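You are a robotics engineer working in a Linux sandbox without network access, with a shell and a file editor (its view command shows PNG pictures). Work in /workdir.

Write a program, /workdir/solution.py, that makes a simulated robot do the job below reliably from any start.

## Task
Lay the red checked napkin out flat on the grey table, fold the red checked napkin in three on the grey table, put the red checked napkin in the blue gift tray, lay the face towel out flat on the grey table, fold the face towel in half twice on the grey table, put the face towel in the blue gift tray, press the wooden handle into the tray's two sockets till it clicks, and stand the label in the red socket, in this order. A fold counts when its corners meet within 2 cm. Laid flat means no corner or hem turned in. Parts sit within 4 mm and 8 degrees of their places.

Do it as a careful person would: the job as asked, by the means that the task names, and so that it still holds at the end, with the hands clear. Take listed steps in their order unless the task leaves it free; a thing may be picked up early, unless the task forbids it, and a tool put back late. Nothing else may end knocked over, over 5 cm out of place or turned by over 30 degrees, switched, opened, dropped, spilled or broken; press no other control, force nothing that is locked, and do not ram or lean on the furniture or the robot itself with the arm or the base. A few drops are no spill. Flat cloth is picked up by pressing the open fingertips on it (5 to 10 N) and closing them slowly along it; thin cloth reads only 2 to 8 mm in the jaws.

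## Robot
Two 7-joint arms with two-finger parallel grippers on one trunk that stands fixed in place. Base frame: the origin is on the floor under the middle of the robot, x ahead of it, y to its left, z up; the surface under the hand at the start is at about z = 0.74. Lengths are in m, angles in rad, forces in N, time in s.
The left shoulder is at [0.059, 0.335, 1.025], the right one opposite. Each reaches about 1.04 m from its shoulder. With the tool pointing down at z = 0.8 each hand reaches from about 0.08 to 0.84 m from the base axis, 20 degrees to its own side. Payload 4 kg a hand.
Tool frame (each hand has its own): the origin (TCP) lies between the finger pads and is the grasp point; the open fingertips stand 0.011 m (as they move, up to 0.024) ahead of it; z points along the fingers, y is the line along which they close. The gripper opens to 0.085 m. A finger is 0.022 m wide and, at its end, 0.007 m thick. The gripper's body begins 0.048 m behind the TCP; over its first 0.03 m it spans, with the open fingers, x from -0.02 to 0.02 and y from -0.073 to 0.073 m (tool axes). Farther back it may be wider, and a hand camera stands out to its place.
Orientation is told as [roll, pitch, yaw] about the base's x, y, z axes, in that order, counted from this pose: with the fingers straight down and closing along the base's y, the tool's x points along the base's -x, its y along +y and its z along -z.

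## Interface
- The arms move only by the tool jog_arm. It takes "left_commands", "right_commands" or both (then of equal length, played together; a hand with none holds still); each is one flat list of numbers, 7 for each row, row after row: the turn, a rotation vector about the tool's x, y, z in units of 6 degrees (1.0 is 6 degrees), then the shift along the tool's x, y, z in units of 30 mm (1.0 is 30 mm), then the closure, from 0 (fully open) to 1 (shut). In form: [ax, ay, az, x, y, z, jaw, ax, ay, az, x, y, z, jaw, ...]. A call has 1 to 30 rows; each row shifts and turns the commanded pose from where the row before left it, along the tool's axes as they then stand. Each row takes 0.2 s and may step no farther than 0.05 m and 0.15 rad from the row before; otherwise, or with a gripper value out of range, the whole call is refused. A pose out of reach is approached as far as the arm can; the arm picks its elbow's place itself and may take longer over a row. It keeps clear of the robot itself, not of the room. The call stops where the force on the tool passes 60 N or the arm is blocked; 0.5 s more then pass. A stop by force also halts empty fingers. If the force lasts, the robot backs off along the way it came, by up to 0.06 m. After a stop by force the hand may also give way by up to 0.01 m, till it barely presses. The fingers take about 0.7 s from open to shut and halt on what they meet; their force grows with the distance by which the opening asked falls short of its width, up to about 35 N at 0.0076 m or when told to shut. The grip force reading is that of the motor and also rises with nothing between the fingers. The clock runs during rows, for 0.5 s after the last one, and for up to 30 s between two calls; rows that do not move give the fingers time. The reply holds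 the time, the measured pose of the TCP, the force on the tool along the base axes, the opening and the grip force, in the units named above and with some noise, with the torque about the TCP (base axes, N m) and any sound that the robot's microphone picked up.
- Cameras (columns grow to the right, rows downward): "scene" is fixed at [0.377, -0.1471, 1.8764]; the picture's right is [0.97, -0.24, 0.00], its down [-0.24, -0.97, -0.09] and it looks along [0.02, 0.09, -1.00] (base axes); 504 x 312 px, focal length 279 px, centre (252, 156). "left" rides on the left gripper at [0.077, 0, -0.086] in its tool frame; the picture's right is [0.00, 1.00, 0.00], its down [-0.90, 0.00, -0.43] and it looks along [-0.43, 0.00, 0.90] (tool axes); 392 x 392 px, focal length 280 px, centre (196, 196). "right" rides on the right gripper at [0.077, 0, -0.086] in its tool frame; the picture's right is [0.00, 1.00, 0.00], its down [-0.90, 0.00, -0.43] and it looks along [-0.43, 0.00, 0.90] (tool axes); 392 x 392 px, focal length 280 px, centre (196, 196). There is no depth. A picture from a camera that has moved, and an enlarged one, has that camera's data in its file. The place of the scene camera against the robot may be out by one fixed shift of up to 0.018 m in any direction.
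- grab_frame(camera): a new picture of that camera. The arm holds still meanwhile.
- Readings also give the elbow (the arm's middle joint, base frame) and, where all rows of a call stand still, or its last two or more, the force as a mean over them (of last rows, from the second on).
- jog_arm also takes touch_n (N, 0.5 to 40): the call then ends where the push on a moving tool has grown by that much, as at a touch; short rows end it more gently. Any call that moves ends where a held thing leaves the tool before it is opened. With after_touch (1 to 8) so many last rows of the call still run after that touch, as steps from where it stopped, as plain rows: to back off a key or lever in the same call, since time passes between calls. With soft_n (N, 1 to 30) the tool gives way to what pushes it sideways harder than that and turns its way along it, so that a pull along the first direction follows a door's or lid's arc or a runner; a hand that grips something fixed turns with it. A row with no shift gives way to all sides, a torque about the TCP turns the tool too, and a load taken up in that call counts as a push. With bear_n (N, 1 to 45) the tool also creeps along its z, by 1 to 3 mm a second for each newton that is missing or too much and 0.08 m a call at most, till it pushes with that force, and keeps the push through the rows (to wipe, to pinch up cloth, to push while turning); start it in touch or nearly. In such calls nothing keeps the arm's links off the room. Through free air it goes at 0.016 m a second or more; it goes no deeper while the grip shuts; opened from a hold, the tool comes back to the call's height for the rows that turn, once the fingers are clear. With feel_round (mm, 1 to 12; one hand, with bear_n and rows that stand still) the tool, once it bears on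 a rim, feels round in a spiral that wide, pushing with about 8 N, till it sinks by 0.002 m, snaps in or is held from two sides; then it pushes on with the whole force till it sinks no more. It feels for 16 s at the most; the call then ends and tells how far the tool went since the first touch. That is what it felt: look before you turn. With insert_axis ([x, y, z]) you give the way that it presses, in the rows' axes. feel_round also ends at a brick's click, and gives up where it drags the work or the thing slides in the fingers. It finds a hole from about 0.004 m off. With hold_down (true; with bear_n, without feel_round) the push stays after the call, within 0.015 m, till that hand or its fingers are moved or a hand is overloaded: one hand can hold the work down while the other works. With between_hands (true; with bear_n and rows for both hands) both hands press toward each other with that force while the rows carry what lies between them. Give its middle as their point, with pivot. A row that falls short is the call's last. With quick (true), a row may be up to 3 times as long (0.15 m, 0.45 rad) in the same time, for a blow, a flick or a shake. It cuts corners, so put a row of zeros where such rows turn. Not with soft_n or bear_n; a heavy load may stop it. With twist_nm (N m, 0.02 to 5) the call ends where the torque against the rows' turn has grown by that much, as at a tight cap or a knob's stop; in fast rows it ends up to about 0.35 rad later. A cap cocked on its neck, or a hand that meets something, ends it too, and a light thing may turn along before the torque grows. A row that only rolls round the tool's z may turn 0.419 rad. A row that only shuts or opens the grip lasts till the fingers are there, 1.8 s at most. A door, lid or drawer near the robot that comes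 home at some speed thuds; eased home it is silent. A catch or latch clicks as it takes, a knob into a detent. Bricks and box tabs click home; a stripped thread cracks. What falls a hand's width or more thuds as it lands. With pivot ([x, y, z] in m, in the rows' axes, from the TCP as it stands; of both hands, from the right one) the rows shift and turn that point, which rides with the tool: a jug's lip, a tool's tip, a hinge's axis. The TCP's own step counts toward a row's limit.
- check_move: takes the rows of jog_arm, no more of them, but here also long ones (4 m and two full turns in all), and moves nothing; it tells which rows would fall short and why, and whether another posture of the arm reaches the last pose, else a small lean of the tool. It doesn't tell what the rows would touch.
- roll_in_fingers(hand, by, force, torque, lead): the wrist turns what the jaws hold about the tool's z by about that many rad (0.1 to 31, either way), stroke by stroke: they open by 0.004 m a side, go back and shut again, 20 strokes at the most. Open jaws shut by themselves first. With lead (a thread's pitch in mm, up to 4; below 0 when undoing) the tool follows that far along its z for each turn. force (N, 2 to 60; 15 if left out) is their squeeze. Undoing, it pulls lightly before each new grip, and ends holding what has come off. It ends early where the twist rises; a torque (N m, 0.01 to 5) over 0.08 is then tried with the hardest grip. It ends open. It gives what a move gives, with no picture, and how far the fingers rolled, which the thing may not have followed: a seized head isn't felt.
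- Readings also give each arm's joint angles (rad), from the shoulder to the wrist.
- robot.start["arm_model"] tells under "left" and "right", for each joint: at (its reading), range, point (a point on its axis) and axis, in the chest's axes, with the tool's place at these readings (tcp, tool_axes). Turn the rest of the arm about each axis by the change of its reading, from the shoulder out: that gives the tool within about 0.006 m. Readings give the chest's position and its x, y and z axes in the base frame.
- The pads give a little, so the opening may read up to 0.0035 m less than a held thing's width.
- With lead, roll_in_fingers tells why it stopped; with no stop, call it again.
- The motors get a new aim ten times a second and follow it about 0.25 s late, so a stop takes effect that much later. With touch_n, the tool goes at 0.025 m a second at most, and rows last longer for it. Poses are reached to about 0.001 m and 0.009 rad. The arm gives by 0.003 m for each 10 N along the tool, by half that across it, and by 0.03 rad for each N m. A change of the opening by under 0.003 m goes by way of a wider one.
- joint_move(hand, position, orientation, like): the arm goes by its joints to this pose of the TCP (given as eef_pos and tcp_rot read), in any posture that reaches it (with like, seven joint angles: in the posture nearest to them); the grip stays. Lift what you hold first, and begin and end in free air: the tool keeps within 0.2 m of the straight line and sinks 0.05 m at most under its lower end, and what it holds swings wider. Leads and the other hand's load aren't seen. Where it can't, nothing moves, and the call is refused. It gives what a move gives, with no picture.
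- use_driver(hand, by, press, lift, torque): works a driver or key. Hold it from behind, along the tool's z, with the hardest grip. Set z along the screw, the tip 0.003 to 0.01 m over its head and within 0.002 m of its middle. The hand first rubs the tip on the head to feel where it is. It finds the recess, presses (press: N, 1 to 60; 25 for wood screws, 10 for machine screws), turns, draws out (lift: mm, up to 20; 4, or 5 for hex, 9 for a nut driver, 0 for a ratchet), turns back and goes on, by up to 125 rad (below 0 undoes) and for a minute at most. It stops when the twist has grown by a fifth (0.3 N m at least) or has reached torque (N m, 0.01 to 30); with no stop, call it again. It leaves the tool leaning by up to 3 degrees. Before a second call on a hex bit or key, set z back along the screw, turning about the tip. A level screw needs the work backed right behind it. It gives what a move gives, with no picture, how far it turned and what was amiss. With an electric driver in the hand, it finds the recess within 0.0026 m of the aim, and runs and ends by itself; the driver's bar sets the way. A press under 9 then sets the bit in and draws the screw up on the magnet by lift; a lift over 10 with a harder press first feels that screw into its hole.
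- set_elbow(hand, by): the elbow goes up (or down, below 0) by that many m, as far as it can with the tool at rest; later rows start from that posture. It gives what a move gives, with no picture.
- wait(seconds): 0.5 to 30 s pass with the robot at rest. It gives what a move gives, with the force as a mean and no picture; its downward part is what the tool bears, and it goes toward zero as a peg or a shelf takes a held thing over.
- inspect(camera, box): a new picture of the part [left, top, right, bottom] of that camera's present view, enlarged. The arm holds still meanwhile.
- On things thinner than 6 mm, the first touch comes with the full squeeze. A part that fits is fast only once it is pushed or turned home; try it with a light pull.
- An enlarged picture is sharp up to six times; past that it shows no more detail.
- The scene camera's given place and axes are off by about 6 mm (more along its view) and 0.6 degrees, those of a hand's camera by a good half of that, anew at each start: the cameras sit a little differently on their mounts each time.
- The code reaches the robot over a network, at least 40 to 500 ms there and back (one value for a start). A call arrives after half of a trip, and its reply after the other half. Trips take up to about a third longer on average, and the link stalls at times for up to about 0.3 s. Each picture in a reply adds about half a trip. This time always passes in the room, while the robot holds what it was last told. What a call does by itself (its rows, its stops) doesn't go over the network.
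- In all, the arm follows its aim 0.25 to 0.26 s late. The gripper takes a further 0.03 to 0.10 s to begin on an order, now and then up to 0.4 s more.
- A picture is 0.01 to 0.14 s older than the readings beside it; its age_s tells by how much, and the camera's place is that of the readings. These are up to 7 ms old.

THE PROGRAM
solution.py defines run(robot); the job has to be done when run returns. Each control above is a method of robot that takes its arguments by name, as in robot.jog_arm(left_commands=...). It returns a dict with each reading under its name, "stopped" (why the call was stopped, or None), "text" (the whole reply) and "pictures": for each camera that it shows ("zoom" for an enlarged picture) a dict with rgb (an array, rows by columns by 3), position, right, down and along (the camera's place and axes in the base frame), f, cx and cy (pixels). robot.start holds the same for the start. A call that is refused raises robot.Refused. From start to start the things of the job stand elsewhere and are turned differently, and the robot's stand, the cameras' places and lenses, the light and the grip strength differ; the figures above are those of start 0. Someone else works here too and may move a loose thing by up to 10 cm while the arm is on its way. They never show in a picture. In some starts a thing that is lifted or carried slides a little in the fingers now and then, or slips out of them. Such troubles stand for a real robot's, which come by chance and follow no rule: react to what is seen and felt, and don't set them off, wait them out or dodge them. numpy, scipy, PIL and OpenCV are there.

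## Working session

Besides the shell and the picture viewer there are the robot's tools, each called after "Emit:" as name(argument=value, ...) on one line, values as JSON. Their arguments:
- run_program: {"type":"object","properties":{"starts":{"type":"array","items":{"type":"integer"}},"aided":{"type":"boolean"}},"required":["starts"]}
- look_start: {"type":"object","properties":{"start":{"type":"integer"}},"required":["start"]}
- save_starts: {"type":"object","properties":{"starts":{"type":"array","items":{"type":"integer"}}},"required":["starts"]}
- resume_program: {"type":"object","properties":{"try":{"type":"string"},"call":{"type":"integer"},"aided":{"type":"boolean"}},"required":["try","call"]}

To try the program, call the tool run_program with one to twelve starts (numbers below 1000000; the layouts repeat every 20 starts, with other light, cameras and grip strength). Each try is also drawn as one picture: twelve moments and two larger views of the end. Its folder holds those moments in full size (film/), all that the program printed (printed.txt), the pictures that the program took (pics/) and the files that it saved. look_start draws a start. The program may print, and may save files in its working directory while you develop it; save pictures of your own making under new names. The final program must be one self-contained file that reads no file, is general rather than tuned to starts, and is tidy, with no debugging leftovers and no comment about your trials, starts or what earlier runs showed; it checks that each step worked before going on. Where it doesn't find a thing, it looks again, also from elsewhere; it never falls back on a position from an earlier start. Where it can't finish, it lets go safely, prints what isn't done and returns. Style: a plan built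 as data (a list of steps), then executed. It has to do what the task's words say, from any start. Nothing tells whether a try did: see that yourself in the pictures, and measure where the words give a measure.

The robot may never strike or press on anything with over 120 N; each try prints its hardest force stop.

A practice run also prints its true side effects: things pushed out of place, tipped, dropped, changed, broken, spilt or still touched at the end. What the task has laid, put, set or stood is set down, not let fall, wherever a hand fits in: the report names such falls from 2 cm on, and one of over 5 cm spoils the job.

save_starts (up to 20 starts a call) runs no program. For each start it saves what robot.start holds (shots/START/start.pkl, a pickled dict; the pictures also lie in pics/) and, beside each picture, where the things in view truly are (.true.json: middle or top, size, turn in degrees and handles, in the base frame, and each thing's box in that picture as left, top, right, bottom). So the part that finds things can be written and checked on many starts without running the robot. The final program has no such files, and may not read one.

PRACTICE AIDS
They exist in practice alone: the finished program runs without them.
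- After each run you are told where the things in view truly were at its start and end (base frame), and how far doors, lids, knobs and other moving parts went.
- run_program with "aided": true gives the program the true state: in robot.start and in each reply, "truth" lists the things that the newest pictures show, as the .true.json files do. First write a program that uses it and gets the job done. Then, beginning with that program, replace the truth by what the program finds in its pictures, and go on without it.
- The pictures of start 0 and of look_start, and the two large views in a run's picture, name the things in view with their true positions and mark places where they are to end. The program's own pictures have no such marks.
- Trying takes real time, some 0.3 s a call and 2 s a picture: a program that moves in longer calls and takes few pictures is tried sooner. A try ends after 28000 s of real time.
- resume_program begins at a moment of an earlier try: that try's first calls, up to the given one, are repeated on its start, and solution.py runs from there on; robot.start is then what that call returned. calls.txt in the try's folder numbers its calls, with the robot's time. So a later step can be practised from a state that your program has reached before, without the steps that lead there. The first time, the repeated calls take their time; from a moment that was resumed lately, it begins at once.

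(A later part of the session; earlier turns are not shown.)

```bash
cd /workdir; cat src/45_worker.py src/47_things.py src/70_plan.py src/90_dev.py body.py
```

```text
# ------------------------------------------------------------ hands and eyes

CARRY_Z = 0.96
LOOKOUTS = [(x, y) for x in (0.5, 0.74) for y in (-0.12, 0.22, -0.45)]      # together they cover the table
CAMERA_AXES = np.array([[0, 1, 0], [-0.903, 0, -0.43], [-0.43, 0, 0.903]]).T


def fingertips_at(xy, z, yaw, pitch=0.0, roll=0.0, opening=0.0):
    """The tool pose that puts the middle between the fingertips over this point, and their lowest edge at z."""
    p = pose(xy, z, yaw, pitch, roll)
    axes = axes_of(p)
    p[:3] -= axes[:, 2] * tip_reach(opening)
    p[2] += 0.006 * abs(axes[2, 0]) + (opening / 2 + 0.005) * abs(axes[2, 1])
    return p


def tips_of(p, opening=0.0):
    return p[:3] + axes_of(p)[:, 2] * tip_reach(opening)


def camera_over(xy, z, yaw=0.0, pitch=0.0, roll=0.0):
    """The tool pose at this height whose camera has this spot of the table in the clear middle of its picture."""
    p = pose(xy, z, yaw, pitch, roll)
    eye, ray = axes_of(p) @ [0.077, 0, -0.086], axes_of(p) @ [-0.24, 0, 0.97]
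    return shifted(p, *-(eye + ray * (TABLE_Z - z - eye[2]) / ray[2])[:2])


def camera_at(eye, target, yaw):
    """The tool pose with this yaw that puts the camera here and the target in the clear middle of its picture."""
    way = unit(np.asarray(target) - eye)
    ahead, aside = way[:2] @ heading(yaw), way[:2] @ heading(yaw + QUARTER)
    roll = np.arcsin(aside / 0.97)
    p = pose(eye, eye[2], yaw, np.arctan2(0.24, 0.97 * np.cos(roll)) - np.arctan2(ahead, -way[2]), roll)
    return shifted(p, *-(axes_of(p) @ [0.077, 0, -0.086]))


def other(hand):
    return HANDS[1 - HANDS.index(hand)]


class Worker:
    """The robot with its calibrated cameras, and what it knows of the things that stand on the table."""

    def __init__(self, robot):
        self.arms = Arms(robot)
        self.robot = robot
        self.mount = {h: np.zeros(6) for h in HANDS}
        self.blocks = {}
        self.chance = np.random.default_rng(0)
        self.lane = None                      # y of the middle of the free stretch of table

    def picture(self, hand, box=None):
        arms = self.arms
        if box is None:
            picture = arms.note(self.robot.grab_frame(camera=hand))["pictures"][hand]
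        else:
            picture = arms.note(self.robot.inspect(camera=hand, box=[int(v) for v in box]))["pictures"]["zoom"]
        view = View(picture).remounted(self.mount[hand])
        view.blank_fingers(arms.measured(hand), arms.opening(hand))
        keep_view(view, arms.reading)
        return view

    def close_up(self, hand, points, border=0.012):
        """An enlarged picture of these points, from where the hand stands."""
        tool = self.arms.measured(hand)
        local = ((np.atleast_2d(points) - tool[:3]) @ axes_of(tool) - [0.077, 0, -0.086]) @ CAMERA_AXES
        pixels = 196 + 280 * local[:, :2] / local[:, 2:]
        half = np.clip(np.ptp(pixels, axis=0).max() / 2 + 280 * border / local[:, 2].min() + 8, 33, 196)
        middle = np.clip((pixels.min(0) + pixels.max(0)) / 2, half, 392 - half)
        return self.picture(hand, [*(middle - half), *(middle + half)])

    def reaching(self, hand, xy, z, yaw, pitch=0.0):
        """The pose that puts the fingertips here, leaned no more than reach asks for."""
        p = fingertips_at(xy, z, yaw, pitch)
        for _ in range(3):
            p = fingertips_at(xy, z, *self.arms.reach[hand].leaned(p)[3:])
        return p

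    def over(self, hand, xy, z, turn=0.0):
        """The pose at this height that looks at this spot, leaned as reach asks for it."""
        p = camera_over(xy, z, SIDE[hand] * turn)
        for _ in range(3):
            p = camera_over(xy, z, *self.arms.reach[hand].leaned(p)[3:])
        return p

    def parked(self, hand):
        return pose((0.42, 0.40), 1.08, 0.8, 0.1) if hand == "left" else pose((0.42, -0.45), 1.08, -0.8, 0.1)

    def go(self, paths, gaps=None):
        """Moves these hands through their way points, one after the other if need be, while an idle hand makes room."""
        arms, paths = self.arms, {h: np.atleast_2d(p) for h, p in paths.items()}
        count = len(next(iter(paths.values())))
        arms.take_bearings()
        arms.move({h: paths.get(h, [self.parked(h)] * count) for h in HANDS}, gaps)
        for step in range(count):
            for hand in HANDS[::-1]:
                if hand in paths and not arms.arrived(hand, paths[hand][-1]):
                    arms.move({hand: paths[hand][step]}, gaps)
        return all(arms.arrived(h, p[-1]) for h, p in paths.items())

    def spare_fingers(self):
        """The openings that take the fingers of each empty hand out of its camera's view."""
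        return {h: FULL_OPENING for h in HANDS if not self.arms.holding(h)}

    def let_go(self):
        """Sets down whatever the hands hold, opens them and lifts them clear."""
        arms = self.arms
        if arms.holders():
            arms.move({h: shifted(arms.aim[h], dz=min(0.0, TABLE_Z + 0.035 - arms.aim[h][2])) for h in arms.holders()}, speed=0.025, touch_n=3)
        arms.hold({h: max(0.04, arms.gap[h]) for h in HANDS})
        arms.move({h: shifted(p, dz=max(0.0, CARRY_Z - p[2])) for h, p in arms.aim.items()})

    def withdraw(self):
        self.let_go()
        self.go({h: self.parked(h) for h in HANDS}, self.spare_fingers())

    def relax(self, hands=()):
        """Brings these arms, and any that is twisted, into their easy posture."""
        for hand in HANDS:
            if hand in hands or self.arms.is_contorted(hand):
                self.arms.move({h: shifted(p, dz=max(0.0, 1.03 - p[2])) for h, p in self.arms.aim.items()})
                self.arms.straighten(hand, self.parked(hand))

    def get_ready(self):
        self.relax(HANDS)
        if any(map(self.arms.is_contorted, HANDS)):
            self.go({h: shifted(self.parked(h), *self.chance.uniform(-0.05, 0.1, 3)) for h in HANDS})
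            raise StepFailed("an arm stays twisted")

    def sighted(self, mask, level, place, turn):
        """The outline of what this mask picks out near this place, seen whole and enlarged from above, or None."""
        def outline_in(view, low, high):
            m = Map(view, level, (max(low[0], TABLE_X[0] - 0.06), min(high[0], TABLE_X[1] + 0.03)), (low[1], high[1]))
            found = mask(m)
            return Outline(m, found) if found.sum() * CELL ** 2 > 0.004 else None

        for z in (1.1, 1.16, 1.2):
            place = np.clip(place, (0.34, -0.6), (0.84, 0.42))
            hand = "left" if place[1] > 0.04 else "right"
            self.go({hand: self.over(hand, place, z, turn)}, self.spare_fingers())
            view = self.picture(hand)
            outline = outline_in(view, place - 0.36, place + 0.36)
            if outline is None:
                return None
            if outline.whole and np.linalg.norm(outline.middle - place) < 0.16:
                pixels = view.project(np.c_[outline.ring, np.full(len(outline.ring), level)])
                low, high = pixels.min(0) - 22, pixels.max(0) + 22
                half = min((high - low).max() / 2, 196)
                middle = np.clip((low + high) / 2, half, 392 - half)
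                view = self.picture(hand, [*(middle - half), *(middle + half)])
                sharper = outline_in(view, outline.ring.min(0) - 0.045, outline.ring.max(0) + 0.045)
                return sharper if sharper and sharper.whole else outline
            place = outline.middle
        return None

    def sightings(self, mask, level, place=None, turn=0.0):
        """Yields such outlines, first from over the place where the thing was left, then from all over the table."""
        self.relax()
        for lookout in [place] * (place is not None) + LOOKOUTS:
            outline = self.sighted(mask, level, lookout, turn)
            if outline is not None:
                yield outline

    def calibrate(self, hand):
        """Finds out how this hand's camera sits on its mount, from views of the same things from all sides."""
        side, views = SIDE[hand], []
        middle = np.array([0.46, 0.13 + 0.06 * side]) + self.chance.uniform(-0.015, 0.015, 2)
        for dx, dy, z, yaw, pitch in ((0, -0.12, 1.05, 0.1, 0), (0, 0.1, 1.03, 0.1, 0), (0, 0, 0.96, 0.1, -0.3), (0.1, 0, 1.0, 1.57, 0.5),
                                      (-0.08, 0, 1.0, 1.57, 0.5), (0, 0, 0.96, 3.14, 0.6), (0, 0.1, 1.03, 3.14, 0), (0, -0.12, 1.05, 3.14, 0)):
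            self.go({hand: camera_over(middle + [dx, dy], z, yaw * side, pitch)})
            self.robot.wait(seconds=0.5)
            views.append(self.picture(hand))
        error = mount_error(views)
        if error is None:
            raise StepFailed("the %s camera's views have too little in common" % hand)
        self.mount[hand] += error


# ------------------------------------------------- finding and sliding things

HOLDER_SIZE = (0.313, 0.049, 0.764)            # length, width, height of the top
TRAY_SIZE = (0.356, 0.2, 0.797)
MAT_SIZE = (0.19, 0.19, 0.743)
TRAY_FLOOR, SOCKET_TOP, HANDLE_TOP, CADDY_TOP = 0.743, 0.792, 0.892, 0.85
HANDLE_SPAN = 0.221                           # between its legs, and between the wooden sockets
RED_SOCKET = -0.185                           # from the tray's middle, along it
HANDLE_SEAT, LABEL_SEAT = 0.024, -0.135       # from the holder's middle, along it
LANE_OFFSET = 0.29                            # from the tray's middle to that of the free table beside it
HOLDER_AWAY, HOLDER_AT_HAND = 0.765, 0.61     # x at which the holder leaves room for a cloth, and at which it is in easy reach


def is_wood(red, yellow):
    return (red > 0.06) & (yellow > 0.17) & (yellow < 0.66) & (red > 0.3 * yellow)


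def is_dark_wood(red, yellow):
    return (red > 0.23) & (yellow > 0.18) & (red > 0.6 * yellow) & (red < 1.6 * yellow)


def is_stick(red, yellow):
    return (red > 0.04) & (yellow > 0.2)


def is_red(red, yellow):
    return (red > 0.4) & (yellow < 0.25)


def hull_of(mask):
    hull = np.zeros(mask.shape, np.uint8)
    if mask.any():
        cv2.fillConvexPoly(hull, cv2.convexHull(cv2.findNonZero(mask.astype(np.uint8))), 1)
    return hull > 0


def holder_mask(m):
    return largest(opened(closed(m.seen & is_wood(m.red, m.yellow), 0.004), 0.013))


def tray_mask(m):
    blue = opened(m.over_table & (m.yellow < -0.12) & (m.red < -0.04) & (m.light > -1.8), 0.001)
    return hull_of(blue & largest(grown(blue, 0.016), blue))


def caddy_mask(m):
    green = opened(m.seen & (m.red < -0.25) & (m.yellow > 0.05), 0.003)
    yellow = opened(m.seen & (m.yellow > 0.42) & (m.red > -0.05), 0.002)
    weave = green & grown(yellow & ~grown(opened(yellow, 0.018), 0.02), 0.02)
    return hull_of(weave & largest(grown(weave, 0.012), weave))


def block_of(outline, top):
    """The box of this height that shows as this outline. A side that faces the camera shows its foot."""
    edges, eye = sorted(outline.edges(), key=lambda e: -e.length), outline.map.view.eye
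    away = [(eye[:2] - e.middle) @ e.inward for e in edges]
    middles = [e.middle + (a < 0) * (e.middle - eye[:2]) * (top - TABLE_Z) / (eye[2] - top) for e, a in zip(edges, away)]
    frame = Block(outline.middle, bearing(edges[np.argmin(away[:2])].way), 0, 0, top)
    sides, ends = frame.local(middles[:2])[:, 1], frame.local(middles[2:])[:, 0]
    log('block', frame.at(ends.mean(), sides.mean()), np.degrees(frame.angle), np.ptp(ends), np.ptp(sides))
    return Block(frame.at(ends.mean(), sides.mean()), frame.angle, np.ptp(ends), np.ptp(sides), top)


def mat_in(m, colour):
    """The square that holds the most of this colour and the least of the bare table, or None."""
    weave = closed(colour & largest(grown(colour, 0.01), colour), 0.015)
    if weave.sum() * CELL ** 2 < 0.001:
        return None
    bare = m.seen & ~weave & opened((np.abs(m.red) < 0.05) & (np.abs(m.yellow) < 0.05), 0.008)
    evidence, centre = weave * np.float32(1) - bare, np.argwhere(weave).mean(0)
    fits, side = [], int(MAT_SIZE[0] / CELL / 2)
    for angle in np.radians(np.arange(-45, 45, 2)):
        axes = np.array([heading(angle), heading(angle + QUARTER)]) * 2
        cells = (centre + np.moveaxis(np.mgrid[-100:101, -100:101], 0, -1) @ axes).astype(np.float32)
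        score = cv2.blur(cv2.remap(evidence, cells[..., 1], cells[..., 0], cv2.INTER_LINEAR), (side, side), borderType=cv2.BORDER_CONSTANT)
        fits.append((score.max(), angle, m.place(cells[score > score.max() - 0.002].mean(0))))
    _, angle, middle = max(fits, key=lambda fit: fit[0])
    return Block(middle, angle, *MAT_SIZE)


class Things:
    """Finds the tray, the holder, the caddy and the mats, and slides loose things over the table."""

    def __init__(self, worker):
        self.worker, self.arms = worker, worker.arms
        self.tray = self.holder = self.holder_home = None
        self.mat_homes = []
        self.loaded = True                    # whether the handle stands in the holder

    def find(self, name, mask, size, last, turn=0.0):
        """Yields the thing's box and the map that shows it, for as long as there is another place to look from."""
        for _ in range(2):
            for outline in self.worker.sightings(mask, size[2], last and last.middle, turn):
                block = block_of(outline, size[2])
                if abs(block.length - size[0]) < 0.015 and -0.016 < block.width - size[1] < 0.028:
                    yield Block(block.at(0, min(0.0, size[1] - block.width) / 2), block.angle, *size), outline.map
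        raise StepFailed("the %s is nowhere to be seen" % name)

    def find_tray(self):
        """The tray, with its red socket at the back of its length."""
        for tray, m in self.find("gift tray", tray_mask, TRAY_SIZE, self.tray, QUARTER):
            red = tray.local(m.place(np.argwhere(is_red(m.red, m.yellow) & m.seen)))
            counts = [(np.linalg.norm(red - [end * RED_SOCKET, 0], axis=1) < 0.012).sum() for end in (1, -1)]
            if max(counts) > 60 or self.tray:
                tray.angle = nearest_turn(tray.angle, self.tray.angle, np.pi) if self.tray else nearest_turn(tray.angle + np.pi * np.argmax(counts), 0)
                break
        self.tray, blocks = tray, self.worker.blocks
        for side in (1, -1):
            blocks["tray side", side] = Block(tray.at(0, side * (tray.width / 2 - 0.005)), tray.angle, tray.length, 0.01, tray.top)
            blocks["tray end", side] = Block(tray.at(side * (tray.length / 2 - 0.005)), tray.angle, 0.01, tray.width, tray.top)
            blocks["socket", side] = Block(tray.at(0, side * HANDLE_SPAN / 2), tray.angle, 0.02, 0.026, SOCKET_TOP)
        blocks["red socket"] = Block(tray.at(RED_SOCKET), tray.angle, 0.016, 0.016, SOCKET_TOP)
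        compare(self, 'gift tray', tray)
        return tray

    def find_holder(self):
        """The holder; its length points from the label's place toward the handle's."""
        for holder, m in self.find("holder", holder_mask, HOLDER_SIZE, self.holder):
            if self.holder:
< truncated lines 300-339 >
...le + (middle - holder.middle) * share, holder.angle + (angle - holder.angle) * share, *HOLDER_SIZE)
            return pose(frame.at(*holder.local(p[:2])), p[2], p[3] + frame.angle - holder.angle, p[4])

        arms, yaw = self.arms, nearest_turn(holder.angle, -QUARTER, np.pi)
        if self.loaded:
            legs = [holder.at(HANDLE_SEAT) + heading(yaw) * HANDLE_SPAN / 2 * -SIDE[h] for h in HANDS]
            poses, gap = {h: pose(leg, holder.top + 0.031, yaw + QUARTER, -0.78) for h, leg in zip(HANDS, legs)}, 0.028
        else:
            poses, gap = {"right": fingertips_at(holder.middle, TABLE_Z + 0.005, yaw, opening=holder.width)}, FULL_OPENING
        gaps = {h: gap for h in poses}
        if self.worker.go({h: [drawn_back(p, 0.22), drawn_back(p, 0.04)] for h, p in poses.items()}, gaps):
            arms.move(poses, speed=0.025, touch_n=4)
            if all(arms.arrived(h, p) for h, p in poses.items()):
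                arms.hold({h: 0 for h in poses}, 4); state(arms, 'gripped', list(poses))
                if all(arms.opening(h) > 0.008 for h in poses):
                    self.holder_home = self.holder_home or holder
                    arms.move({h: [carried(p, share) for share in (0.33, 0.67, 1)] for h, p in poses.items()}, speed=0.06, spin=0.2)
                    state(arms, 'slid', list(poses))
                arms.hold(gaps, 3)
        arms.move({h: [drawn_back(arms.aim[h], 0.05), shifted(drawn_back(arms.aim[h], 0.1), dz=0.1)] for h in poses}, speed=0.12)

    def bring_holder(self, middle, angle):
        """Slides the holder to this place, until it is seen there."""
        for _ in range(5):
            holder = self.find_holder()
            angle = nearest_turn(angle, holder.angle, np.pi)
            if np.linalg.norm(holder.middle - middle) < 0.012 and abs(holder.angle - angle) < 0.08:
                return
            self.worker.relax(HANDS)
            self.slide_holder(holder, middle, angle)
            self.holder = Block(middle, angle, *HOLDER_SIZE)
        raise StepFailed("the holder does not slide to where it should")

    def holder_to(self, x):
        self.bring_holder(np.array([x, self.worker.lane + 0.015]), QUARTER)

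    def holder_back(self):
        if self.holder_home:
            self.bring_holder(self.holder_home.middle, self.holder_home.angle)

    def slide_mat(self, mat, middle, angle):
        """Presses the open fingertips on the mat and draws it to this place."""
        arms, hand = self.arms, "left"
        start = fingertips_at(mat.middle, mat.top, 0.5, opening=FULL_OPENING)
        if self.worker.go({hand: [shifted(start, dz=0.2), shifted(start, dz=0.012)]}, {hand: FULL_OPENING}):
            arms.move({hand: shifted(start, dz=-0.003)}, speed=0.02, touch_n=3)
            arms.hold({hand: FULL_OPENING}, 4, bear_n=8)
            arms.move({hand: arms.aim[hand] + pose(middle - mat.middle, 0, angle - mat.angle)}, speed=0.03, spin=0.2, bear_n=8)
        arms.move({hand: shifted(arms.aim[hand], dz=0.15)})

    def mats_back(self):
        """Slides each mat that was pulled along with a cloth back to its place."""
        if not self.mat_homes:
            return
        for _ in range(4):
            strays = [(mat, place.middle, nearest_turn(place.angle, mat.angle, QUARTER))
                      for mat, place in zip(self.find_mats(), self.mat_homes) if mat and place]
            strays = [(mat, middle, angle) for mat, middle, angle in strays if np.linalg.norm(mat.middle - middle) > V['mat'] or abs(mat.angle - angle) > 0.25]
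            if not strays:
                return
            self.slide_mat(*strays[0])
        raise StepFailed("a mat does not slide back to its place")


# ------------------------------------------------------------------ the plan

# After a failure the job goes on `back` steps earlier; a `tidy` step is also taken when the job is given up.
Step = namedtuple("Step", "name action tries back tidy", defaults=(2, 0, False))


def plan_for(worker):
    things = Things(worker)
    napkin, towel = Folding(things, NAPKIN), Folding(things, TOWEL)
    return [
        Step("bring the arms into their easy posture", worker.get_ready, 4),
        Step("calibrate the left camera", lambda: worker.calibrate("left"), 3),
        Step("calibrate the right camera", lambda: worker.calibrate("right"), 3),
        Step("survey the table", things.survey),
        Step("slide the holder out of the way", lambda: things.holder_to(HOLDER_AWAY)),
        Step("lay the red checked napkin out flat", napkin.spread),
        Step("fold the red checked napkin in three", napkin.fold_in_three, 8, 1),
        Step("put the red checked napkin in the tray", napkin.strip_into_tray, 6, 2),
        Step("lay the face towel out flat", towel.spread),
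        Step("fold the face towel in half", lambda: towel.fold_in_half(FIRST_FOLD), 8, 1),
        Step("fold the face towel in half again", lambda: towel.fold_in_half(SECOND_FOLD), 8, 2),
        Step("put the face towel in the tray", towel.square_into_tray, 5, 3),
        Step("slide the holder within reach", lambda: things.holder_to(HOLDER_AT_HAND)),
        Step("press the wooden handle into the tray's sockets", Fitting(things, HANDLE).fit),
        Step("stand the label in the red socket", Fitting(things, LABEL).fit),
        Step("slide the holder back to its place", things.holder_back, tidy=True),
        Step("slide the mats back to their places", things.mats_back, tidy=True),
        Step("take the hands clear", worker.withdraw, tidy=True),
    ]


def attempt(worker, step):
    """Takes the step and tells whether it worked; if not, the hands end up empty and clear."""
    try:
        log('#step', round(worker.arms.reading['time']), step.name)
        step.action()
        return True
    except (StepFailed, worker.robot.Refused) as trouble:
        print("Could not %s: %s." % (step.name, trouble))
        log('#failed', trouble)
        worker.let_go()
        return False


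def run(robot):
    worker = Worker(robot)
    plan, position, failures = plan_for(worker), 0, Counter()
    plan = adjusted(worker, plan)
    while position < len(plan):
        step = plan[position]
        if attempt(worker, step):
            position += 1
            continue
        failures[step] += 1
        if failures[step] >= step.tries or worker.arms.reading["time"] > V['limit']:
            undone = [step] + [s for s in plan[position + 1:] if not (s.tidy and attempt(worker, s))]
            print("Not done: %s." % "; ".join(s.name for s in undone))
            return
        position -= step.back
    log('#end', worker.arms.reading['time'])

# ---- development helpers
import pickle, time
_T0 = time.time()
def log(*a):
    with open('log.txt', 'a') as f:
        print('%5.0f' % (time.time() - _T0), *[np.round(x, 4).tolist() if isinstance(x, (np.ndarray, float)) else x for x in a], file=f)
def state(A, tag='', hands=HANDS):
    r = A.reading
    for h in hands:
        e = A.measured(h) - A.aim[h]
        log(tag, h, 't', r['time'], 'p', np.round(A.measured(h), 3), 'err', np.round(e * 1000, 1), 'F', r[h + '_ft_force'], 'open', r[h + '_opening'], 'q', np.round(r[h + '_joint angles'], 1), (r['stopped'] or '')[:40], ' '.join(l[:200] for l in r['text'].split('\n') if 'out of reach' in l and l.startswith(h)))
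def truth(r, name):
    t = r.get('truth') or []
    if isinstance(t, dict): t = t['things']
    return [x for x in t if x['name'] == name]
def snap(A, cam, name=None, box=None):
    r = A.note(A.robot.grab_frame(camera=cam) if box is None else A.robot.inspect(camera=cam, box=box))
    p = r['pictures'][cam if box is None else 'zoom']
    if name: pickle.dump((p, {k: v for k, v in r.items() if k != 'pictures'}), open(name + '.pkl', 'wb'))
    return p
LAYOUTS={0: [0.485, 0.245, 1.071, 0.433, -0.154, 1.101], 1: [0.44, 0.134, 1.06, 0.422, -0.183, 1.065], 2: [0.439, 0.138, 1.091, 0.48, -0.256, 1.003], 3: [0.517, 0.169, 1.043, 0.438, -0.141, 1.051], 4: [0.485, 0.246, 1.078, 0.5, -0.212, 1.016], 5: [0.437, 0.143, 1.089, 0.508, -0.193, 1.023], 6: [0.439, 0.137, 1.061, 0.417, -0.194, 1.072], 7: [0.407, 0.213, 1.084, 0.509, -0.19, 1.044], 8: [0.486, 0.243, 1.037, 0.498, -0.218, 1.026], 9: [0.51, 0.185, 1.012, 0.409, -0.21, 1.083], 10: [0.43, 0.163, 1.068, 0.429, -0.166, 1.098], 11: [0.498, 0.218, 1.06, 0.481, -0.253, 1.054], 12: [0.499, 0.214, 0.995, 0.478, -0.259, 1.062], 13: [0.411, 0.207, 1.095, 0.478, -0.259, 1.012], 14: [0.482, 0.252, 0.995, 0.49, -0.236, 1.042], 15: [0.509, 0.19, 1.032, 0.477, -0.261, 1.008], 16: [0.483, 0.25, 1.05, 0.416, -0.195, 1.099], 17: [0.518, 0.164, 1.019, 0.42, -0.187, 1.096], 18: [0.505, 0.201, 1.028, 0.506, -0.198, 1.006], 19: [0.419, 0.189, 1.071, 0.429, -0.167, 1.071]}
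def which(robot):
    v=np.array(robot.start['left_eef_pos']+robot.start['right_eef_pos'])
    return min(LAYOUTS,key=lambda i:np.linalg.norm(v-LAYOUTS[i]))
_N = [0]
def keep_view(view, reading):
    _N[0] += 1
    import copy
    v = dict(view.__dict__); v['rgb'] = v['rgb'].astype(np.uint8)
    pickle.dump((v, {k: x for k, x in reading.items() if k != 'pictures'}), open('v%03d.pkl' % _N[0], 'wb'))
def load_view(f):
    v, r = pickle.load(open(f, 'rb')); o = View.__new__(View); o.__dict__.update(v); o.rgb = o.rgb.astype(np.float32); return o, r
def draw(o, extra=(), name=None):
    m = o.map; im = np.clip(m.rgb, 0, 255).astype(np.uint8).copy()
    c = lambda p: tuple(int(round(v)) for v in m.cell(p)[::-1])
    for p in o.ring[::4]: cv2.circle(im, c(p), 0, (0, 0, 0))
    for k in o.corners:
        col = (0, 160, 0) if k.squareness > 0.5 else (255, 0, 255)
        if k.squareness > 0.3:
            for r in k.runs: cv2.line(im, c(k.at), c(r[-1]), (0, 0, 255), 1)
        cv2.circle(im, c(k.at), 4, col, 1); cv2.putText(im, '%d' % (k.squareness * 100), c(k.at - k.inward * 0.014 + [0.004, -0.008]), 0, 0.4, col, 1)
    for p in extra: cv2.circle(im, c(p), 3, (0, 255, 255), -1)
    if name: cv2.imwrite('%s_%03d.png' % (name, _N[0]), im[..., ::-1])
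    return im

def cached_calibration(W):
    import os
    C = pickle.load(open('/workdir/calib.pkl', 'rb')) if os.path.exists('/workdir/calib.pkl') else {}
    for k, (p, e) in C.items():
        if np.allclose(p, W.robot.start['pictures']['scene']['position'], atol=2e-4):
            W.mount = dict(left=e[0], right=e[1]); log('cached', k); return
    for h in HANDS: W.calibrate(h)
def guarded(f):
    def run(robot):
        try: f(robot)
        except Exception:
            import traceback; t = traceback.format_exc(); log(t); print('CRASH', t.strip().split('\n')[-1][:100])
    return run
def variant():
    import fcntl, json
    with open('/workdir/queue.txt', 'r+') as f:
        fcntl.flock(f, fcntl.LOCK_EX); ls = f.read().strip().split('\n'); f.seek(0); f.truncate(); f.write('\n'.join(ls[1:] or ls))
    v = eval('dict(%s)' % ls[0]); log('variant', v); V.update(v); return v
def resumed(robot, k):
    log('keys', list(robot.start))
    s0 = pickle.load(open('/workdir/shots/%d/start.pkl' % (k % 20), 'rb'))
    for key in s0:
        if key not in robot.start: robot.start[key] = s0[key]
    W = Worker(robot); e = pickle.load(open('/workdir/calib.pkl', 'rb'))[k][1]; W.mount = dict(left=e[0], right=e[1])
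    W.blocks = {'t': Block((0.492, -0.415), 0, 0.37, 0.246, 0.797), 'h': Block((0.76, -0.11), QUARTER, 0.313, 0.05, 0.89)}
    return W

def true_corners(F,o=None,tag='true'):
    t=truth(F.arms.reading,F.cloth.name)
    if not t: return
    C=np.array(t[0]['corners']); out=[]
    if o is not None and o.area>0.8*F.cloth.side**2:
        for p in C:
            e=min(o.edges(),key=lambda e:np.linalg.norm(e.ends[0]-p[:2])); d=p[:2]-e.ends[0]
            out.append('(%.0f %.0f z%.0f)'%(d@e.way*1e3,d@e.inward*1e3,p[2]*1e3-740))
    elif o is not None and F.layers>1:
        e=[o.edge(w) for w in (AHEAD,-AHEAD,LEFT,-LEFT)]
        for p in C: out.append('(%s z%.0f)'%(' '.join('%.0f'%((p[:2]-k.middle)@k.inward*1e3) for k in e),p[2]*1e3-740))
    log(tag,*out,C.tolist(),'top',t[0]['top_z'])
def set_blocks(W,r):
    for t in r['truth']['things'] if isinstance(r['truth'],dict) else r['truth']:
        if t['name'] in ('trimmings holder','tray handle','label','gift tray','woven caddy'):
            W.blocks[t['name']]=Block(t['centre'],np.radians(t['yaw']),t['size'][0],t['size'][1],t['foot_top_z'][1])
def push_holder(W):
    A=W.arms
    H=truth(W.robot.start,'trimmings holder')[0]; c=np.array(H['centre'][:2]); a=np.radians(H['yaw'])+QUARTER
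    goal=np.array([0.765,-0.11])
    at=lambda c,a,back,z=0.747: fingertips_at(c-heading(a)*(0.031+back),z,a,-0.5,0,FULL_OPENING)
    W.go({'right':[at(c,a,0.02,0.98),at(c,a,0.02)]})
    goal[1]=c[1]+np.clip(goal[1]-c[1],-0.3*(goal[0]-c[0]),0.3*(goal[0]-c[0]))
    A.move({'right':[at(c,a,0),at(goal,0,0)]},speed=0.06,spin=0.2); state(A,'pushed',['right'])
    A.move({'right':[at(goal,0,0.03),at(goal,0,0.08,0.95)]})
    W.blocks['woven caddy']=Block((0.84,0.39),QUARTER,0.22,0.12,0.85); set_blocks(W,W.robot.start)
    W.blocks['trimmings holder']=Block(goal,QUARTER,0.313,0.05,0.765); W.blocks['tray handle']=Block(goal,QUARTER,0.313,0.014,0.892); W.blocks.pop('label')
def compare(T,name,b):
    ts=truth(T.arms.reading,name)
    if b is None or not ts: return log('cmp',name,b and b.middle,'no truth')
    t=min(ts,key=lambda t:np.linalg.norm(t['centre'][:2]-b.middle)); c=b.at(-0.0075) if name=='gift tray' else b.middle
    log('cmp',name,b.middle,round(np.degrees(b.angle),1),'err',np.round((c-t['centre'][:2])*1000,1),round(np.degrees(nearest_turn(b.angle-np.radians(t['yaw']),0,QUARTER)),1),round(b.length,3),round(b.width,3))
def oblique(F,xy,outward,hand,yaw,tag,r=0.05,z=0.75,d=0.22,h=0.2):
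    W=F.worker; t=np.r_[xy,z]
    W.go({hand:camera_at(t+np.r_[unit(outward)*d,h],t,yaw)},{hand:FULL_OPENING})
    W.close_up(hand,t,r); log('#'+tag,_N[0])
def record(F):
    o=F.outline; log('#top',_N[0])
    if not V.get('record'): return
    if F.parts==(2,2) and F.base==TABLE_Z:
        oblique(F,min(o.edge(-LEFT).ends,key=lambda p:p[0]),-LEFT-0.5*AHEAD,'right',-0.3,'stack',0.04)
    elif F.parts==(2,2):
        oblique(F,max(o.edge(-AHEAD).ends,key=lambda p:p[1]),-AHEAD+0.3*LEFT,'right',-1.57,'stack',0.04,0.76,d=0.15,h=0.22)
    elif F.parts==(3,1) and F.base==TABLE_Z:
        for s in (1,-1): oblique(F,o.edge(s*LEFT).middle,s*LEFT,'left' if s>0 else 'right',0.5*s,'end',0.06,d=0.22 if s>0 else 0.17,h=0.2)
    elif F.parts==(3,1):
        for s in (1,-1): oblique(F,o.edge(s*AHEAD).middle,s*AHEAD+0.3*LEFT,'right',-1.57,'end',0.06,0.75,d=0.1,h=0.26)
def adjusted(W, plan):
    V.update(limit=1650, mat=0.025, record=True)
    def again():
        if W.arms.reading['time'] > 1250:
            log('#skip')
            return
        for s in plan[8:12]:
            if not attempt(W, s): break
        else:
            n = plan[5].action.__self__
            return
        raise StepFailed('second cycle')
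    return plan[:12] + [Step('towel again', again, 3, 4)] + plan[12:]
run=guarded(run)
```

```bash
cd /workdir; cat src/50_cloth.py src/54_fold.py
```

```text
# ------------------------------------------------------------ cloth handling

Pinch = namedtuple("Pinch", "gap margin force tilt")      # margin: from the rim to the outer finger's pad
Cloth = namedtuple("Cloth", "name side thickness pinch mask checked")
Grip = namedtuple("Grip", "poses bites pinch")

NAPKIN = Cloth("red checked napkin", 0.263, 0.002, Pinch(0.032, 0.007, 7, 0), napkin_mask, True)
TOWEL = Cloth("face towel", 0.277, 0.004, Pinch(0.03, 0.009, 7, 0), towel_mask, False)
PRESS = Pinch(0.012, 0.012, 4, 0)
AHEAD, LEFT = np.array([1.0, 0.0]), np.array([0.0, 1.0])
V = dict()


def lean_for(spacing):
    """How far two hands that stand this far apart lean outward, so that their cameras clear each other."""
    return float(np.clip(np.arccos(np.clip((spacing / 2 - 0.01) / 0.13, -1, 1)) - 0.725, 0.0, 0.62))


def side_by_side(middle, z, turn, spacing, twists=(0, 0)):
    """Poses for two hands that lean away from each other; their fingers close along `turn`."""
    poses = {}
    for hand, twist in zip(HANDS, twists):
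        lean = lean_for(spacing)
        pitch, roll = np.arctan(np.tan(lean) * np.cos(twist)), np.arcsin(np.sin(lean) * np.sin(twist))
        poses[hand] = fingertips_at(middle + SIDE[hand] * spacing / 2 * heading(turn + QUARTER), z,
                                    turn + SIDE[hand] * QUARTER + twist, pitch, roll)
    return poses


def spot_of(bite, pinch):
    return bite.at + bite.inward * (pinch.gap / 2 + pinch.margin)


class ClothWork:
    """Finding, pinching, lifting and laying one cloth."""

    def __init__(self, things, cloth):
        self.things, self.worker, self.arms, self.cloth = things, things.worker, things.arms, cloth
        self.at = LOOKOUTS[1]                 # where to look first
        self.outline = None                   # as last seen, till a hand comes near
        self.base = TABLE_Z
        self.parts = (1, 1)                   # into how many parts the folds divide its two sides

    @property
    def layers(self):
        return self.parts[0] * self.parts[1]

    @property
    def lane(self):
        return self.worker.lane

    def top(self):
        return self.base + self.cloth.thickness * self.layers

    def wipe_hands(self):
        """Draws each open hand low over the table, so that cloth that clings to it comes off."""
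        for hand in HANDS:
            spots = [fingertips_at((x, self.lane + dy), TABLE_Z + z, SIDE[hand] * 1.2, pitch) for x, dy, z, pitch in
                     ((0.4, 0, 0.25, 0), (0.42, 0, 0.03, 0), (0.5, 0.06, 0.03, 0.4), (0.56, -0.06, 0.03, -0.4), (0.62, 0, 0.03, 0), (0.6, 0, 0.25, 0))]
            self.worker.go({hand: spots}, {hand: FULL_OPENING})

    def look(self):
        """Finds the cloth where it was left, or else anywhere on the table."""
        for _ in range(2):
            for outline in self.worker.sightings(self.cloth.mask, self.top(), self.at):
                self.outline, self.at = outline, outline.middle
                log('area', outline.area, 'len', np.array([e.length for e in outline.edges()]), 'fault', np.array([e.fault for e in outline.edges()]), 'mid', outline.middle, outline.whole)
                true_corners(self, outline)
                return outline
            self.wipe_hands()
        raise StepFailed("the %s is nowhere to be seen" % self.cloth.name)

    # Choosing how the hands stand.

    def pinch_poses(self, hand, bite, yaw, pinch):
        """The poses with this yaw, upright ones first, in which the hand can pinch the rim here."""
        reach, spot = self.arms.reach[hand], spot_of(bite, pinch)
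        if spot[0] - pinch.gap / 2 < TABLE_X[0] + 0.008:
            return []
        z = self.base if pinch.tilt > 0 else self.top()
        roll = pinch.tilt * np.sign(heading(yaw + QUARTER) @ bite.inward)
        poses = [fingertips_at(spot, z, yaw, pitch, roll, pinch.gap) for pitch in (0, 0.15, -0.15, 0.3, -0.3, 0.45, -0.45, 0.6, -0.6)]
        return [p for p in poses if reach.can_wind(p) and max(reach.shortfall(p), reach.shortfall(shifted(p, dz=0.05))) <= 0
                and clearance(p, pinch.gap, self.worker.blocks.values()) > 0.004]

    def all_pinch_poses(self, hand, bite, pinch):
        yaws = [nearest_turn(bearing(bite.inward) + way * QUARTER, SIDE[hand] * 2.2) for way in (1, -1)]
        return [p for yaw in yaws for p in self.pinch_poses(hand, bite, yaw, pinch)]

    def one_hand_grip(self, bite, pinch, hands=HANDS):
        """The easiest hand and pose to pinch the rim here with fingers that close across it, or None."""
        options = [(3 * abs(p[4]) + 0.15 * abs(p[3]) - SIDE[h] * (p[1] + 0.1) * 3, Grip({h: p}, {h: bite}, pinch))
                   for h in hands if h == "left" or len(hands) == 1 or bite.at[1] < 0.05 for p in self.all_pinch_poses(h, bite, pinch)]
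        return min(options, key=lambda o: o[0])[1] if options else None

    def steady_grip(self, bites, pinch, travel, turn=0.0):
        """The easiest poses for two hands to pinch the rim at these places, then go this far and turn this much, or None."""
        options = []
        for order in (bites, bites[::-1]):
            across = order[0].at - order[1].at
            if abs(nearest_turn(bearing(across) - QUARTER, 0)) > 1.95:
                continue
            choices = [[p for p in self.all_pinch_poses(h, b, pinch) if self.arms.reach[h].can_wind(p + [*travel, 0, turn, 0, 0])]
                       for h, b in zip(HANDS, order)]
            for p, q in itertools.product(*choices):
                short = sum(max(0, self.arms.reach[h].shortfall(shifted(r, *travel, 0.03))) for h, r in zip(HANDS, (p, q)))
                cost = abs(p[4]) + abs(q[4]) + 0.12 * (abs(p[3]) + abs(q[3])) + 8 * short + 0.2 * unit(across)[0]
                options.append((cost, Grip(dict(left=p, right=q), dict(zip(HANDS, order)), pinch)))
        return next((g for _, g in sorted(options, key=lambda o: o[0]) if hands_apart(*g.poses.values(), pinch.gap) > 0.015), None)

    def lifting_grip(self, bites, pinch):
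        """The easiest poses for two hands to pinch the rim at these places and bring it side by side, or None."""
        options = []
        for order, way in itertools.product((bites, bites[::-1]), (1, -1)):
            turn = nearest_turn(bearing(spot_of(order[0], pinch) - spot_of(order[1], pinch)) - QUARTER, 0)
            askew = [nearest_turn(bearing(-way * b.inward) - turn, 0) for b in order]
            if abs(turn) > 1.95 or np.abs(askew).sum() > 3.3:
                continue
            choices = [self.pinch_poses(h, b, turn + SIDE[h] * QUARTER + a, pinch) for h, b, a in zip(HANDS, order, askew)]
            for p, q in sorted(itertools.product(*choices), key=lambda pq: pq[0][4] ** 2 + pq[1][4] ** 2):
                if hands_apart(p, q, pinch.gap) > 0.015:
                    cost = abs(p[4]) + abs(q[4]) + 0.3 * abs(turn) + np.abs(askew).sum()
                    options.append((cost, Grip(dict(left=p, right=q), dict(zip(HANDS, order)), pinch)))
                    break
        return min(options, key=lambda o: o[0])[1] if options else None

    # Taking hold and letting go.

    def press_on(self, poses, pinch):
        """Sets the open fingertips down from just above and presses them on the cloth."""
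        self.arms.move({h: shifted(p, dz=-0.002) for h, p in poses.items()}, speed=0.02, touch_n=4)
        self.arms.hold({h: pinch.gap for h in poses}, 3, bear_n=pinch.force)
        state(self.arms, 'touch', list(poses))

    def come_over(self, grip):
        self.outline = None
        return self.worker.go({h: [shifted(p, dz=max(CARRY_Z - p[2], 0.1)), shifted(p, dz=0.012)] for h, p in grip.poses.items()},
                              {h: grip.pinch.gap for h in grip.poses})

    @staticmethod
    def inner_side(grip, hand):
        return np.sign(heading(grip.poses[hand][3] + QUARTER) @ grip.bites[hand].inward)

    def work_fingers(self, grip, hands, gap, rows=4, **options):
        """Opens or shuts the fingers while the inner ones stand still."""
        arms, tracks, gaps = self.arms, {}, {}
        for hand in hands:
            inward = self.inner_side(grip, hand) * heading(arms.aim[hand][3] + QUARTER)
            gaps[hand] = np.linspace(arms.gap[hand], gap, rows + 1)[1:]
            tracks[hand] = [shifted(arms.aim[hand], *(inward * (arms.gap[hand] - g) / 2)) for g in gaps[hand]]
        arms.play(tracks, gaps, **options)

    def take(self, grip, tries=3, thickness=0.0006):
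        """Pinches the cloth and tells whether every hand holds this much of it."""
        arms, pinch, poses = self.arms, grip.pinch, grip.poses
        if not self.come_over(grip):
            return False
        for attempt in range(tries):
            log('pinch', tuple(pinch), attempt)
            self.press_on(poses, pinch)
            self.work_fingers(grip, poses, 0, bear_n=pinch.force)
            state(arms, 'shut', list(poses))
            arms.move({h: shifted(arms.aim[h], *(grip.bites[h].inward * 0.003), 0.012) for h in poses}, speed=0.04)
            state(arms, 'lifted', list(poses))
            poses = {h: shifted(p, *(grip.bites[h].inward * 0.004 * (pinch.margin < 0.02))) for h, p in poses.items() if arms.opening(h) < thickness}
            if not poses or attempt == tries - 1:
                break
            partly = [h for h in poses if arms.holding(h)]
            if partly:
                arms.move({h: shifted(arms.aim[h], *(grip.bites[h].inward * -0.003), -0.011) for h in partly}, speed=0.04)
                self.press_open(grip, partly)
            pinch = pinch._replace(gap=pinch.gap + 0.004, force=pinch.force + 2)
            poses = {h: p + [0, 0, 0, 0, 0, 0.06 * self.inner_side(grip, h)] for h, p in poses.items()}
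            arms.move({h: shifted(p, dz=0.012) for h, p in poses.items()}, {h: pinch.gap for h in poses})
        return not poses

    def let_go(self, hands):
        """Opens the fingers, rises and opens them fully, so that nothing clings to them."""
        arms = self.arms
        arms.hold({h: max(0.04, arms.gap[h]) for h in hands})
        arms.move({h: shifted(arms.aim[h], dz=max(0.0, 0.93 - arms.aim[h][2])) for h in hands})
        arms.hold({h: FULL_OPENING for h in hands})

    def press_open(self, grip, hands):
        """Undoes the pinch: the fingertips press on the cloth again and spread it."""
        self.arms.hold({h: 0 for h in hands}, 3, bear_n=3)
        self.work_fingers(grip, hands, grip.pinch.gap, bear_n=3)
        self.arms.move({h: shifted(self.arms.aim[h], dz=0.02) for h in hands})


Fold = namedtuple("Fold", "edge pinch thickness offset parts")      # offset: where the edge lands, from its opposite one

RIDGE = 0.018                                 # how high a pinch stands up between the fingers
HEM_SCOOP = Pinch(0.055, -0.006, 8, 0.13)     # the outer finger stands on the table and sweeps up all the layers
STRIP_SCOOP = Pinch(0.05, -0.004, 8, 0.08)
SQUARE_SCOOP = Pinch(0.05, -0.008, 8, 0.25)
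# The inner layer of a second fold comes out too long; the first fold shifts it, so that both its ends share the excess.
FIRST_FOLD = Fold(AHEAD, TOWEL.pinch, 0.0006, (0.009, -0.011), (2, 1))
SECOND_FOLD = Fold(LEFT, HEM_SCOOP, 0.0055, (-0.002, -0.007), (2, 2))


class Folding(Spreading):
    """Folds a flat cloth and brings it into the tray."""

    def check_shape(self, slack=0.0):
        """Looks at the cloth, which has to lie as the rectangle that its folds make."""
        edges = sorted(self.look().edges(), key=lambda e: e.length)
        errors = [e.length - self.cloth.side / n - 0.002 for e, n in zip(edges, np.repeat(self.parts, 2))]
        draw(self.outline, [], 'o'); log('#shape', self.parts, np.round(np.array(errors) * 1000), round(max(e.fault for e in edges) * 1000)); record(self)
        if max(*np.abs(errors), *(e.fault for e in edges)) > 0.017 + slack:
            raise StepFailed("the corners of the %s do not meet" % self.cloth.name)

    def pick_up(self, grip_for, thickness):
        """Pinches the cloth with the grip chosen for its outline, and tells both. A vain pinch leaves it as it lay."""
        for _ in range(3):
            if self.outline is None:
                self.check_shape()
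            outline, grip = self.outline, grip_for(self.outline)
            if grip is None:
                break
            log('fold', tuple(grip.pinch), np.round(list(grip.poses.values()), 2).tolist())
            if self.take(grip, 2, thickness):
                return outline, grip
            if self.arms.holders():
                self.press_open(grip, self.arms.holders())
            self.let_go(grip.poses)
        self.awkward = True
        raise StepFailed("the %s is not to be pinched with all its layers" % self.cloth.name)

    def bear(self, paths, **options):
        """Moves the hands that hold the cloth."""
        reply = self.arms.move(paths, **options)
        if reply["stopped"] or not all(map(self.arms.holding, paths)):
            state(self.arms, 'hang', list(paths))
            self.at = tips_of(self.arms.aim[next(iter(paths))])[:2]
            raise StepFailed("the %s slipped out of the fingers" % self.cloth.name)

    def glide(self, grip, lines, path, speed=0.08):
        """Goes through (way, height) along each hand's line (start, direction)."""
        self.bear({h: [fingertips_at(start + way * s, TABLE_Z + z, *grip.poses[h][3:5]) for s, z in path]
                   for h, (start, way) in lines.items()}, speed=speed)

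    def lines_across(self, outline, edge, grip, offset=(0, 0)):
        """For each hand, the line from its place on this edge to the matching place on the opposite one."""
        lines = {}
        for hand, bite in grip.bites.items():
            start, end = (min((b.at for b in e.bites(0.0155)), key=lambda at: abs((at - bite.at) @ edge.way))
                          for e in (edge, outline.edge(edge.inward)))
            lines[hand] = start, (end + 1.2 * np.array(offset) - start) / self.cloth.side
        return lines

    def release(self, outward, sweep):
        """Opens the fingers of both hands, and lets the inner ones tip the standing fold outward."""
        arms = self.arms
        state(arms, 'down')
        arms.hold({h: 0.02 if sweep else 0.05 for h in HANDS})
        if sweep:
            arms.move({h: shifted(arms.aim[h], *(outward * sweep)) for h in HANDS}, speed=0.05)
        middle = np.mean([arms.aim[h][:2] for h in HANDS], axis=0)
        arms.move({h: [shifted(arms.aim[h], dz=0.05), shifted(arms.aim[h], *(0.03 * unit(arms.aim[h][:2] - middle)), 0.14)] for h in HANDS})

    def fold_in_half(self, fold):
        side, level = self.cloth.side, self.cloth.thickness * self.layers * 2
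        radius = side / 2 - fold.pinch.margin - fold.pinch.gap
        outline, grip = self.pick_up(lambda o: self.steady_grip(o.edge(fold.edge).bites(0.014), fold.pinch, -2 * radius * fold.edge), fold.thickness)
        edge = outline.edge(fold.edge)
        self.glide(grip, self.lines_across(outline, edge, grip, V.get(fold.parts, fold.offset)),
                   [(side / 2 - radius * np.cos(t), level + max(0.004, 0.7 * radius * np.sin(t))) for t in np.linspace(0, np.pi, 9)[1:]])
        self.release(edge.inward, 0)
        self.parts, self.at = fold.parts, outline.middle + edge.inward * side / 4
        self.check_shape()

    def hem_below(self, hand, start, way):
        """How far along this line the cloth on the table begins, seen from the hand that holds its upper part."""
        here = tips_of(self.arms.aim[hand])[:2]
        m = Map(self.worker.picture(hand), TABLE_Z + 0.002, (here[0] - 0.13, here[0] + 0.13), (here[1] - 0.13, here[1] + 0.13))
        points = m.place(np.argwhere(self.cloth.mask(m))) - start
        aside = np.abs(points @ left_of(unit(way)))
        firsts = [(points[np.abs(aside - d) < 0.001] @ way).min(initial=1.0) / (way @ way) for d in np.arange(0.016, 0.06, 0.002)]
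        return float(np.percentile(firsts, 35))

    def fold_in_three(self):
        """Lifts the cloth at a third of its length, lays the long part out and folds back over it with the short part tucked in."""
        third = self.cloth.side / 3
        drop = third - RIDGE
        outline, grip = self.pick_up(lambda o: self.steady_grip(o.edge(AHEAD).bites(0.014), Pinch(2 * RIDGE, drop, 7, 0), -0.07 * AHEAD), 0.0006)
        edge = outline.edge(AHEAD)
        lines, first = self.lines_across(outline, edge, grip), edge.middle[0] - 0.535
        self.glide(grip, lines, [(third + RIDGE, 0.06), (first, third + drop + 0.014)], 0.1)
        self.settle(HANDS)
        self.glide(grip, lines, [(first + 0.004, third + drop + 0.004), (first + third + 0.016, drop), (first + 0.045, 0.052)], 0.06)
        hems = {h: np.clip(self.hem_below(h, *lines[h]), first - 0.03, first + 0.02) for h in HANDS}
        log('# hems', np.array(list(hems.values())) - first)
        lines = {h: (start + way * hems[h], way) for h, (start, way) in lines.items()}
        self.glide(grip, lines, [(RIDGE + 0.012, 0.03), (RIDGE, 3 * self.cloth.thickness + 0.003)], 0.06)
        self.release(-edge.inward, 0.025)
        self.parts, self.at = (3, 1), edge.middle + edge.inward * (first + third / 2)
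        self.check_shape()

    def check_in_tray(self, tray, floor):
        self.at, self.base = tray.middle, floor
        self.check_shape(0.005)
        tray = self.things.find_tray()
        if (np.abs(tray.local(self.outline.ring)) > [tray.length / 2, tray.width / 2]).any():
            raise StepFailed("the %s hangs over the tray's rim" % self.cloth.name)

    def strip_into_tray(self):
        """Lets the strip hang from both hands by its closed edge, turns it to run along the tray and lays it across the floor."""
        def turn_for(outline):
            return nearest_turn(tray.angle - bearing(outline.edge(AHEAD).way), QUARTER, np.pi)

        arms, tray = self.arms, self.things.find_tray()
        outline, grip = self.pick_up(lambda o: self.steady_grip(o.edge(AHEAD).bites(0.02), STRIP_SCOOP, -0.15 * LEFT, turn_for(o) + 0.3), 0.0026)
        edge, turn = outline.edge(AHEAD), turn_for(outline)
        left, right = (tips_of(arms.aim[h])[:2] for h in HANDS)
        middle, half = (left + right) / 2, (left - right) / 2
        drop, outward = self.cloth.side / 3 - grip.pinch.gap - grip.pinch.margin + 0.003, -heading(bearing(edge.inward) + turn)
        touch, high = tray.at(-0.015) - outward * 0.057, tray.top + drop + 0.05
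        stations = [(middle + edge.inward * 0.03, 0, TABLE_Z + drop + 0.01), (middle + edge.inward * 0.03, 0, high)]
        stations += [(middle + (touch - middle) * t ** 2, t, high) for t in np.linspace(0, 1, 7)[1:]]
        stations += [(touch, 1, TRAY_FLOOR + drop + 0.025), (touch + outward * (drop + 0.012), 1, TRAY_FLOOR + 0.022),
                     (touch + outward * (drop + 0.02), 1, TRAY_FLOOR + 0.011)]
        paths = {h: [self.worker.reaching(h, centre + SIDE[h] * (np.linalg.norm(half) - 0.001) * heading(bearing(half) + turn * t), z,
                                          arms.aim[h][3] + turn * t, arms.aim[h][4] * (1 - t)) for centre, t, z in stations] for h in HANDS}
        self.bear({h: p[:-2] for h, p in paths.items()}, speed=0.12, spin=0.45)
        state(arms, 'hang')
        self.settle(HANDS)
        arms.move({h: p[-2:] for h, p in paths.items()}, speed=0.06)
        self.release(outward, 0.025)
        arms.move({"left": shifted(arms.aim["left"], 0, 0.2, 0.06), "right": shifted(arms.aim["right"], dz=0.1)})
        self.check_in_tray(tray, TRAY_FLOOR)

    def square_into_tray(self):
        """Lets the folded cloth hang by its last crease and lays it along the tray, on top of what lies there."""
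        arms, hand, tray, floor = self.arms, "right", self.things.find_tray(), TRAY_FLOOR + 0.008
        outline, grip = self.pick_up(lambda o: self.one_hand_grip(Bite(o.edge(LEFT).middle, o.edge(LEFT).inward), SQUARE_SCOOP, [hand]), 0.008)
        here, inward, length = arms.aim[hand], outline.edge(LEFT).inward, outline.edge(AHEAD).length
        drop, yaw = length - grip.pinch.gap - grip.pinch.margin, nearest_turn(tray.angle - QUARTER, -0.9, np.pi)
        start, along = tips_of(here)[:2], -self.inner_side(grip, hand) * heading(yaw + QUARTER)
        touch = tray.middle - along * (length / 2 + 0.005)
        path = [fingertips_at(start + inward * drop * (1 - np.cos(t)) * 0.7, TABLE_Z + 0.02 + drop * np.sin(t), here[3]) for t in (0.5, 1, QUARTER)]
        path += [shifted(path[-1], dz=0.075), fingertips_at(touch, TABLE_Z + drop + 0.095, yaw), fingertips_at(touch, floor + drop + 0.03, yaw)]
        self.bear({hand: path}, speed=0.12, spin=0.6)
        state(arms, 'hang', [hand])
        self.settle([hand])
        level = floor + self.layers * self.cloth.thickness
        arms.move({hand: [fingertips_at(touch + along * (drop + 0.015) * np.sin(t), level + (floor + drop + 0.03 - level) * (1 - t / QUARTER), yaw)
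                          for t in np.linspace(0, QUARTER, 6)[1:]]}, speed=0.07)
        state(arms, 'down', [hand])
        self.work_fingers(grip, [hand], grip.pinch.gap)
        arms.move({hand: shifted(arms.aim[hand], dz=0.15)})
        self.check_in_tray(tray, floor)
```

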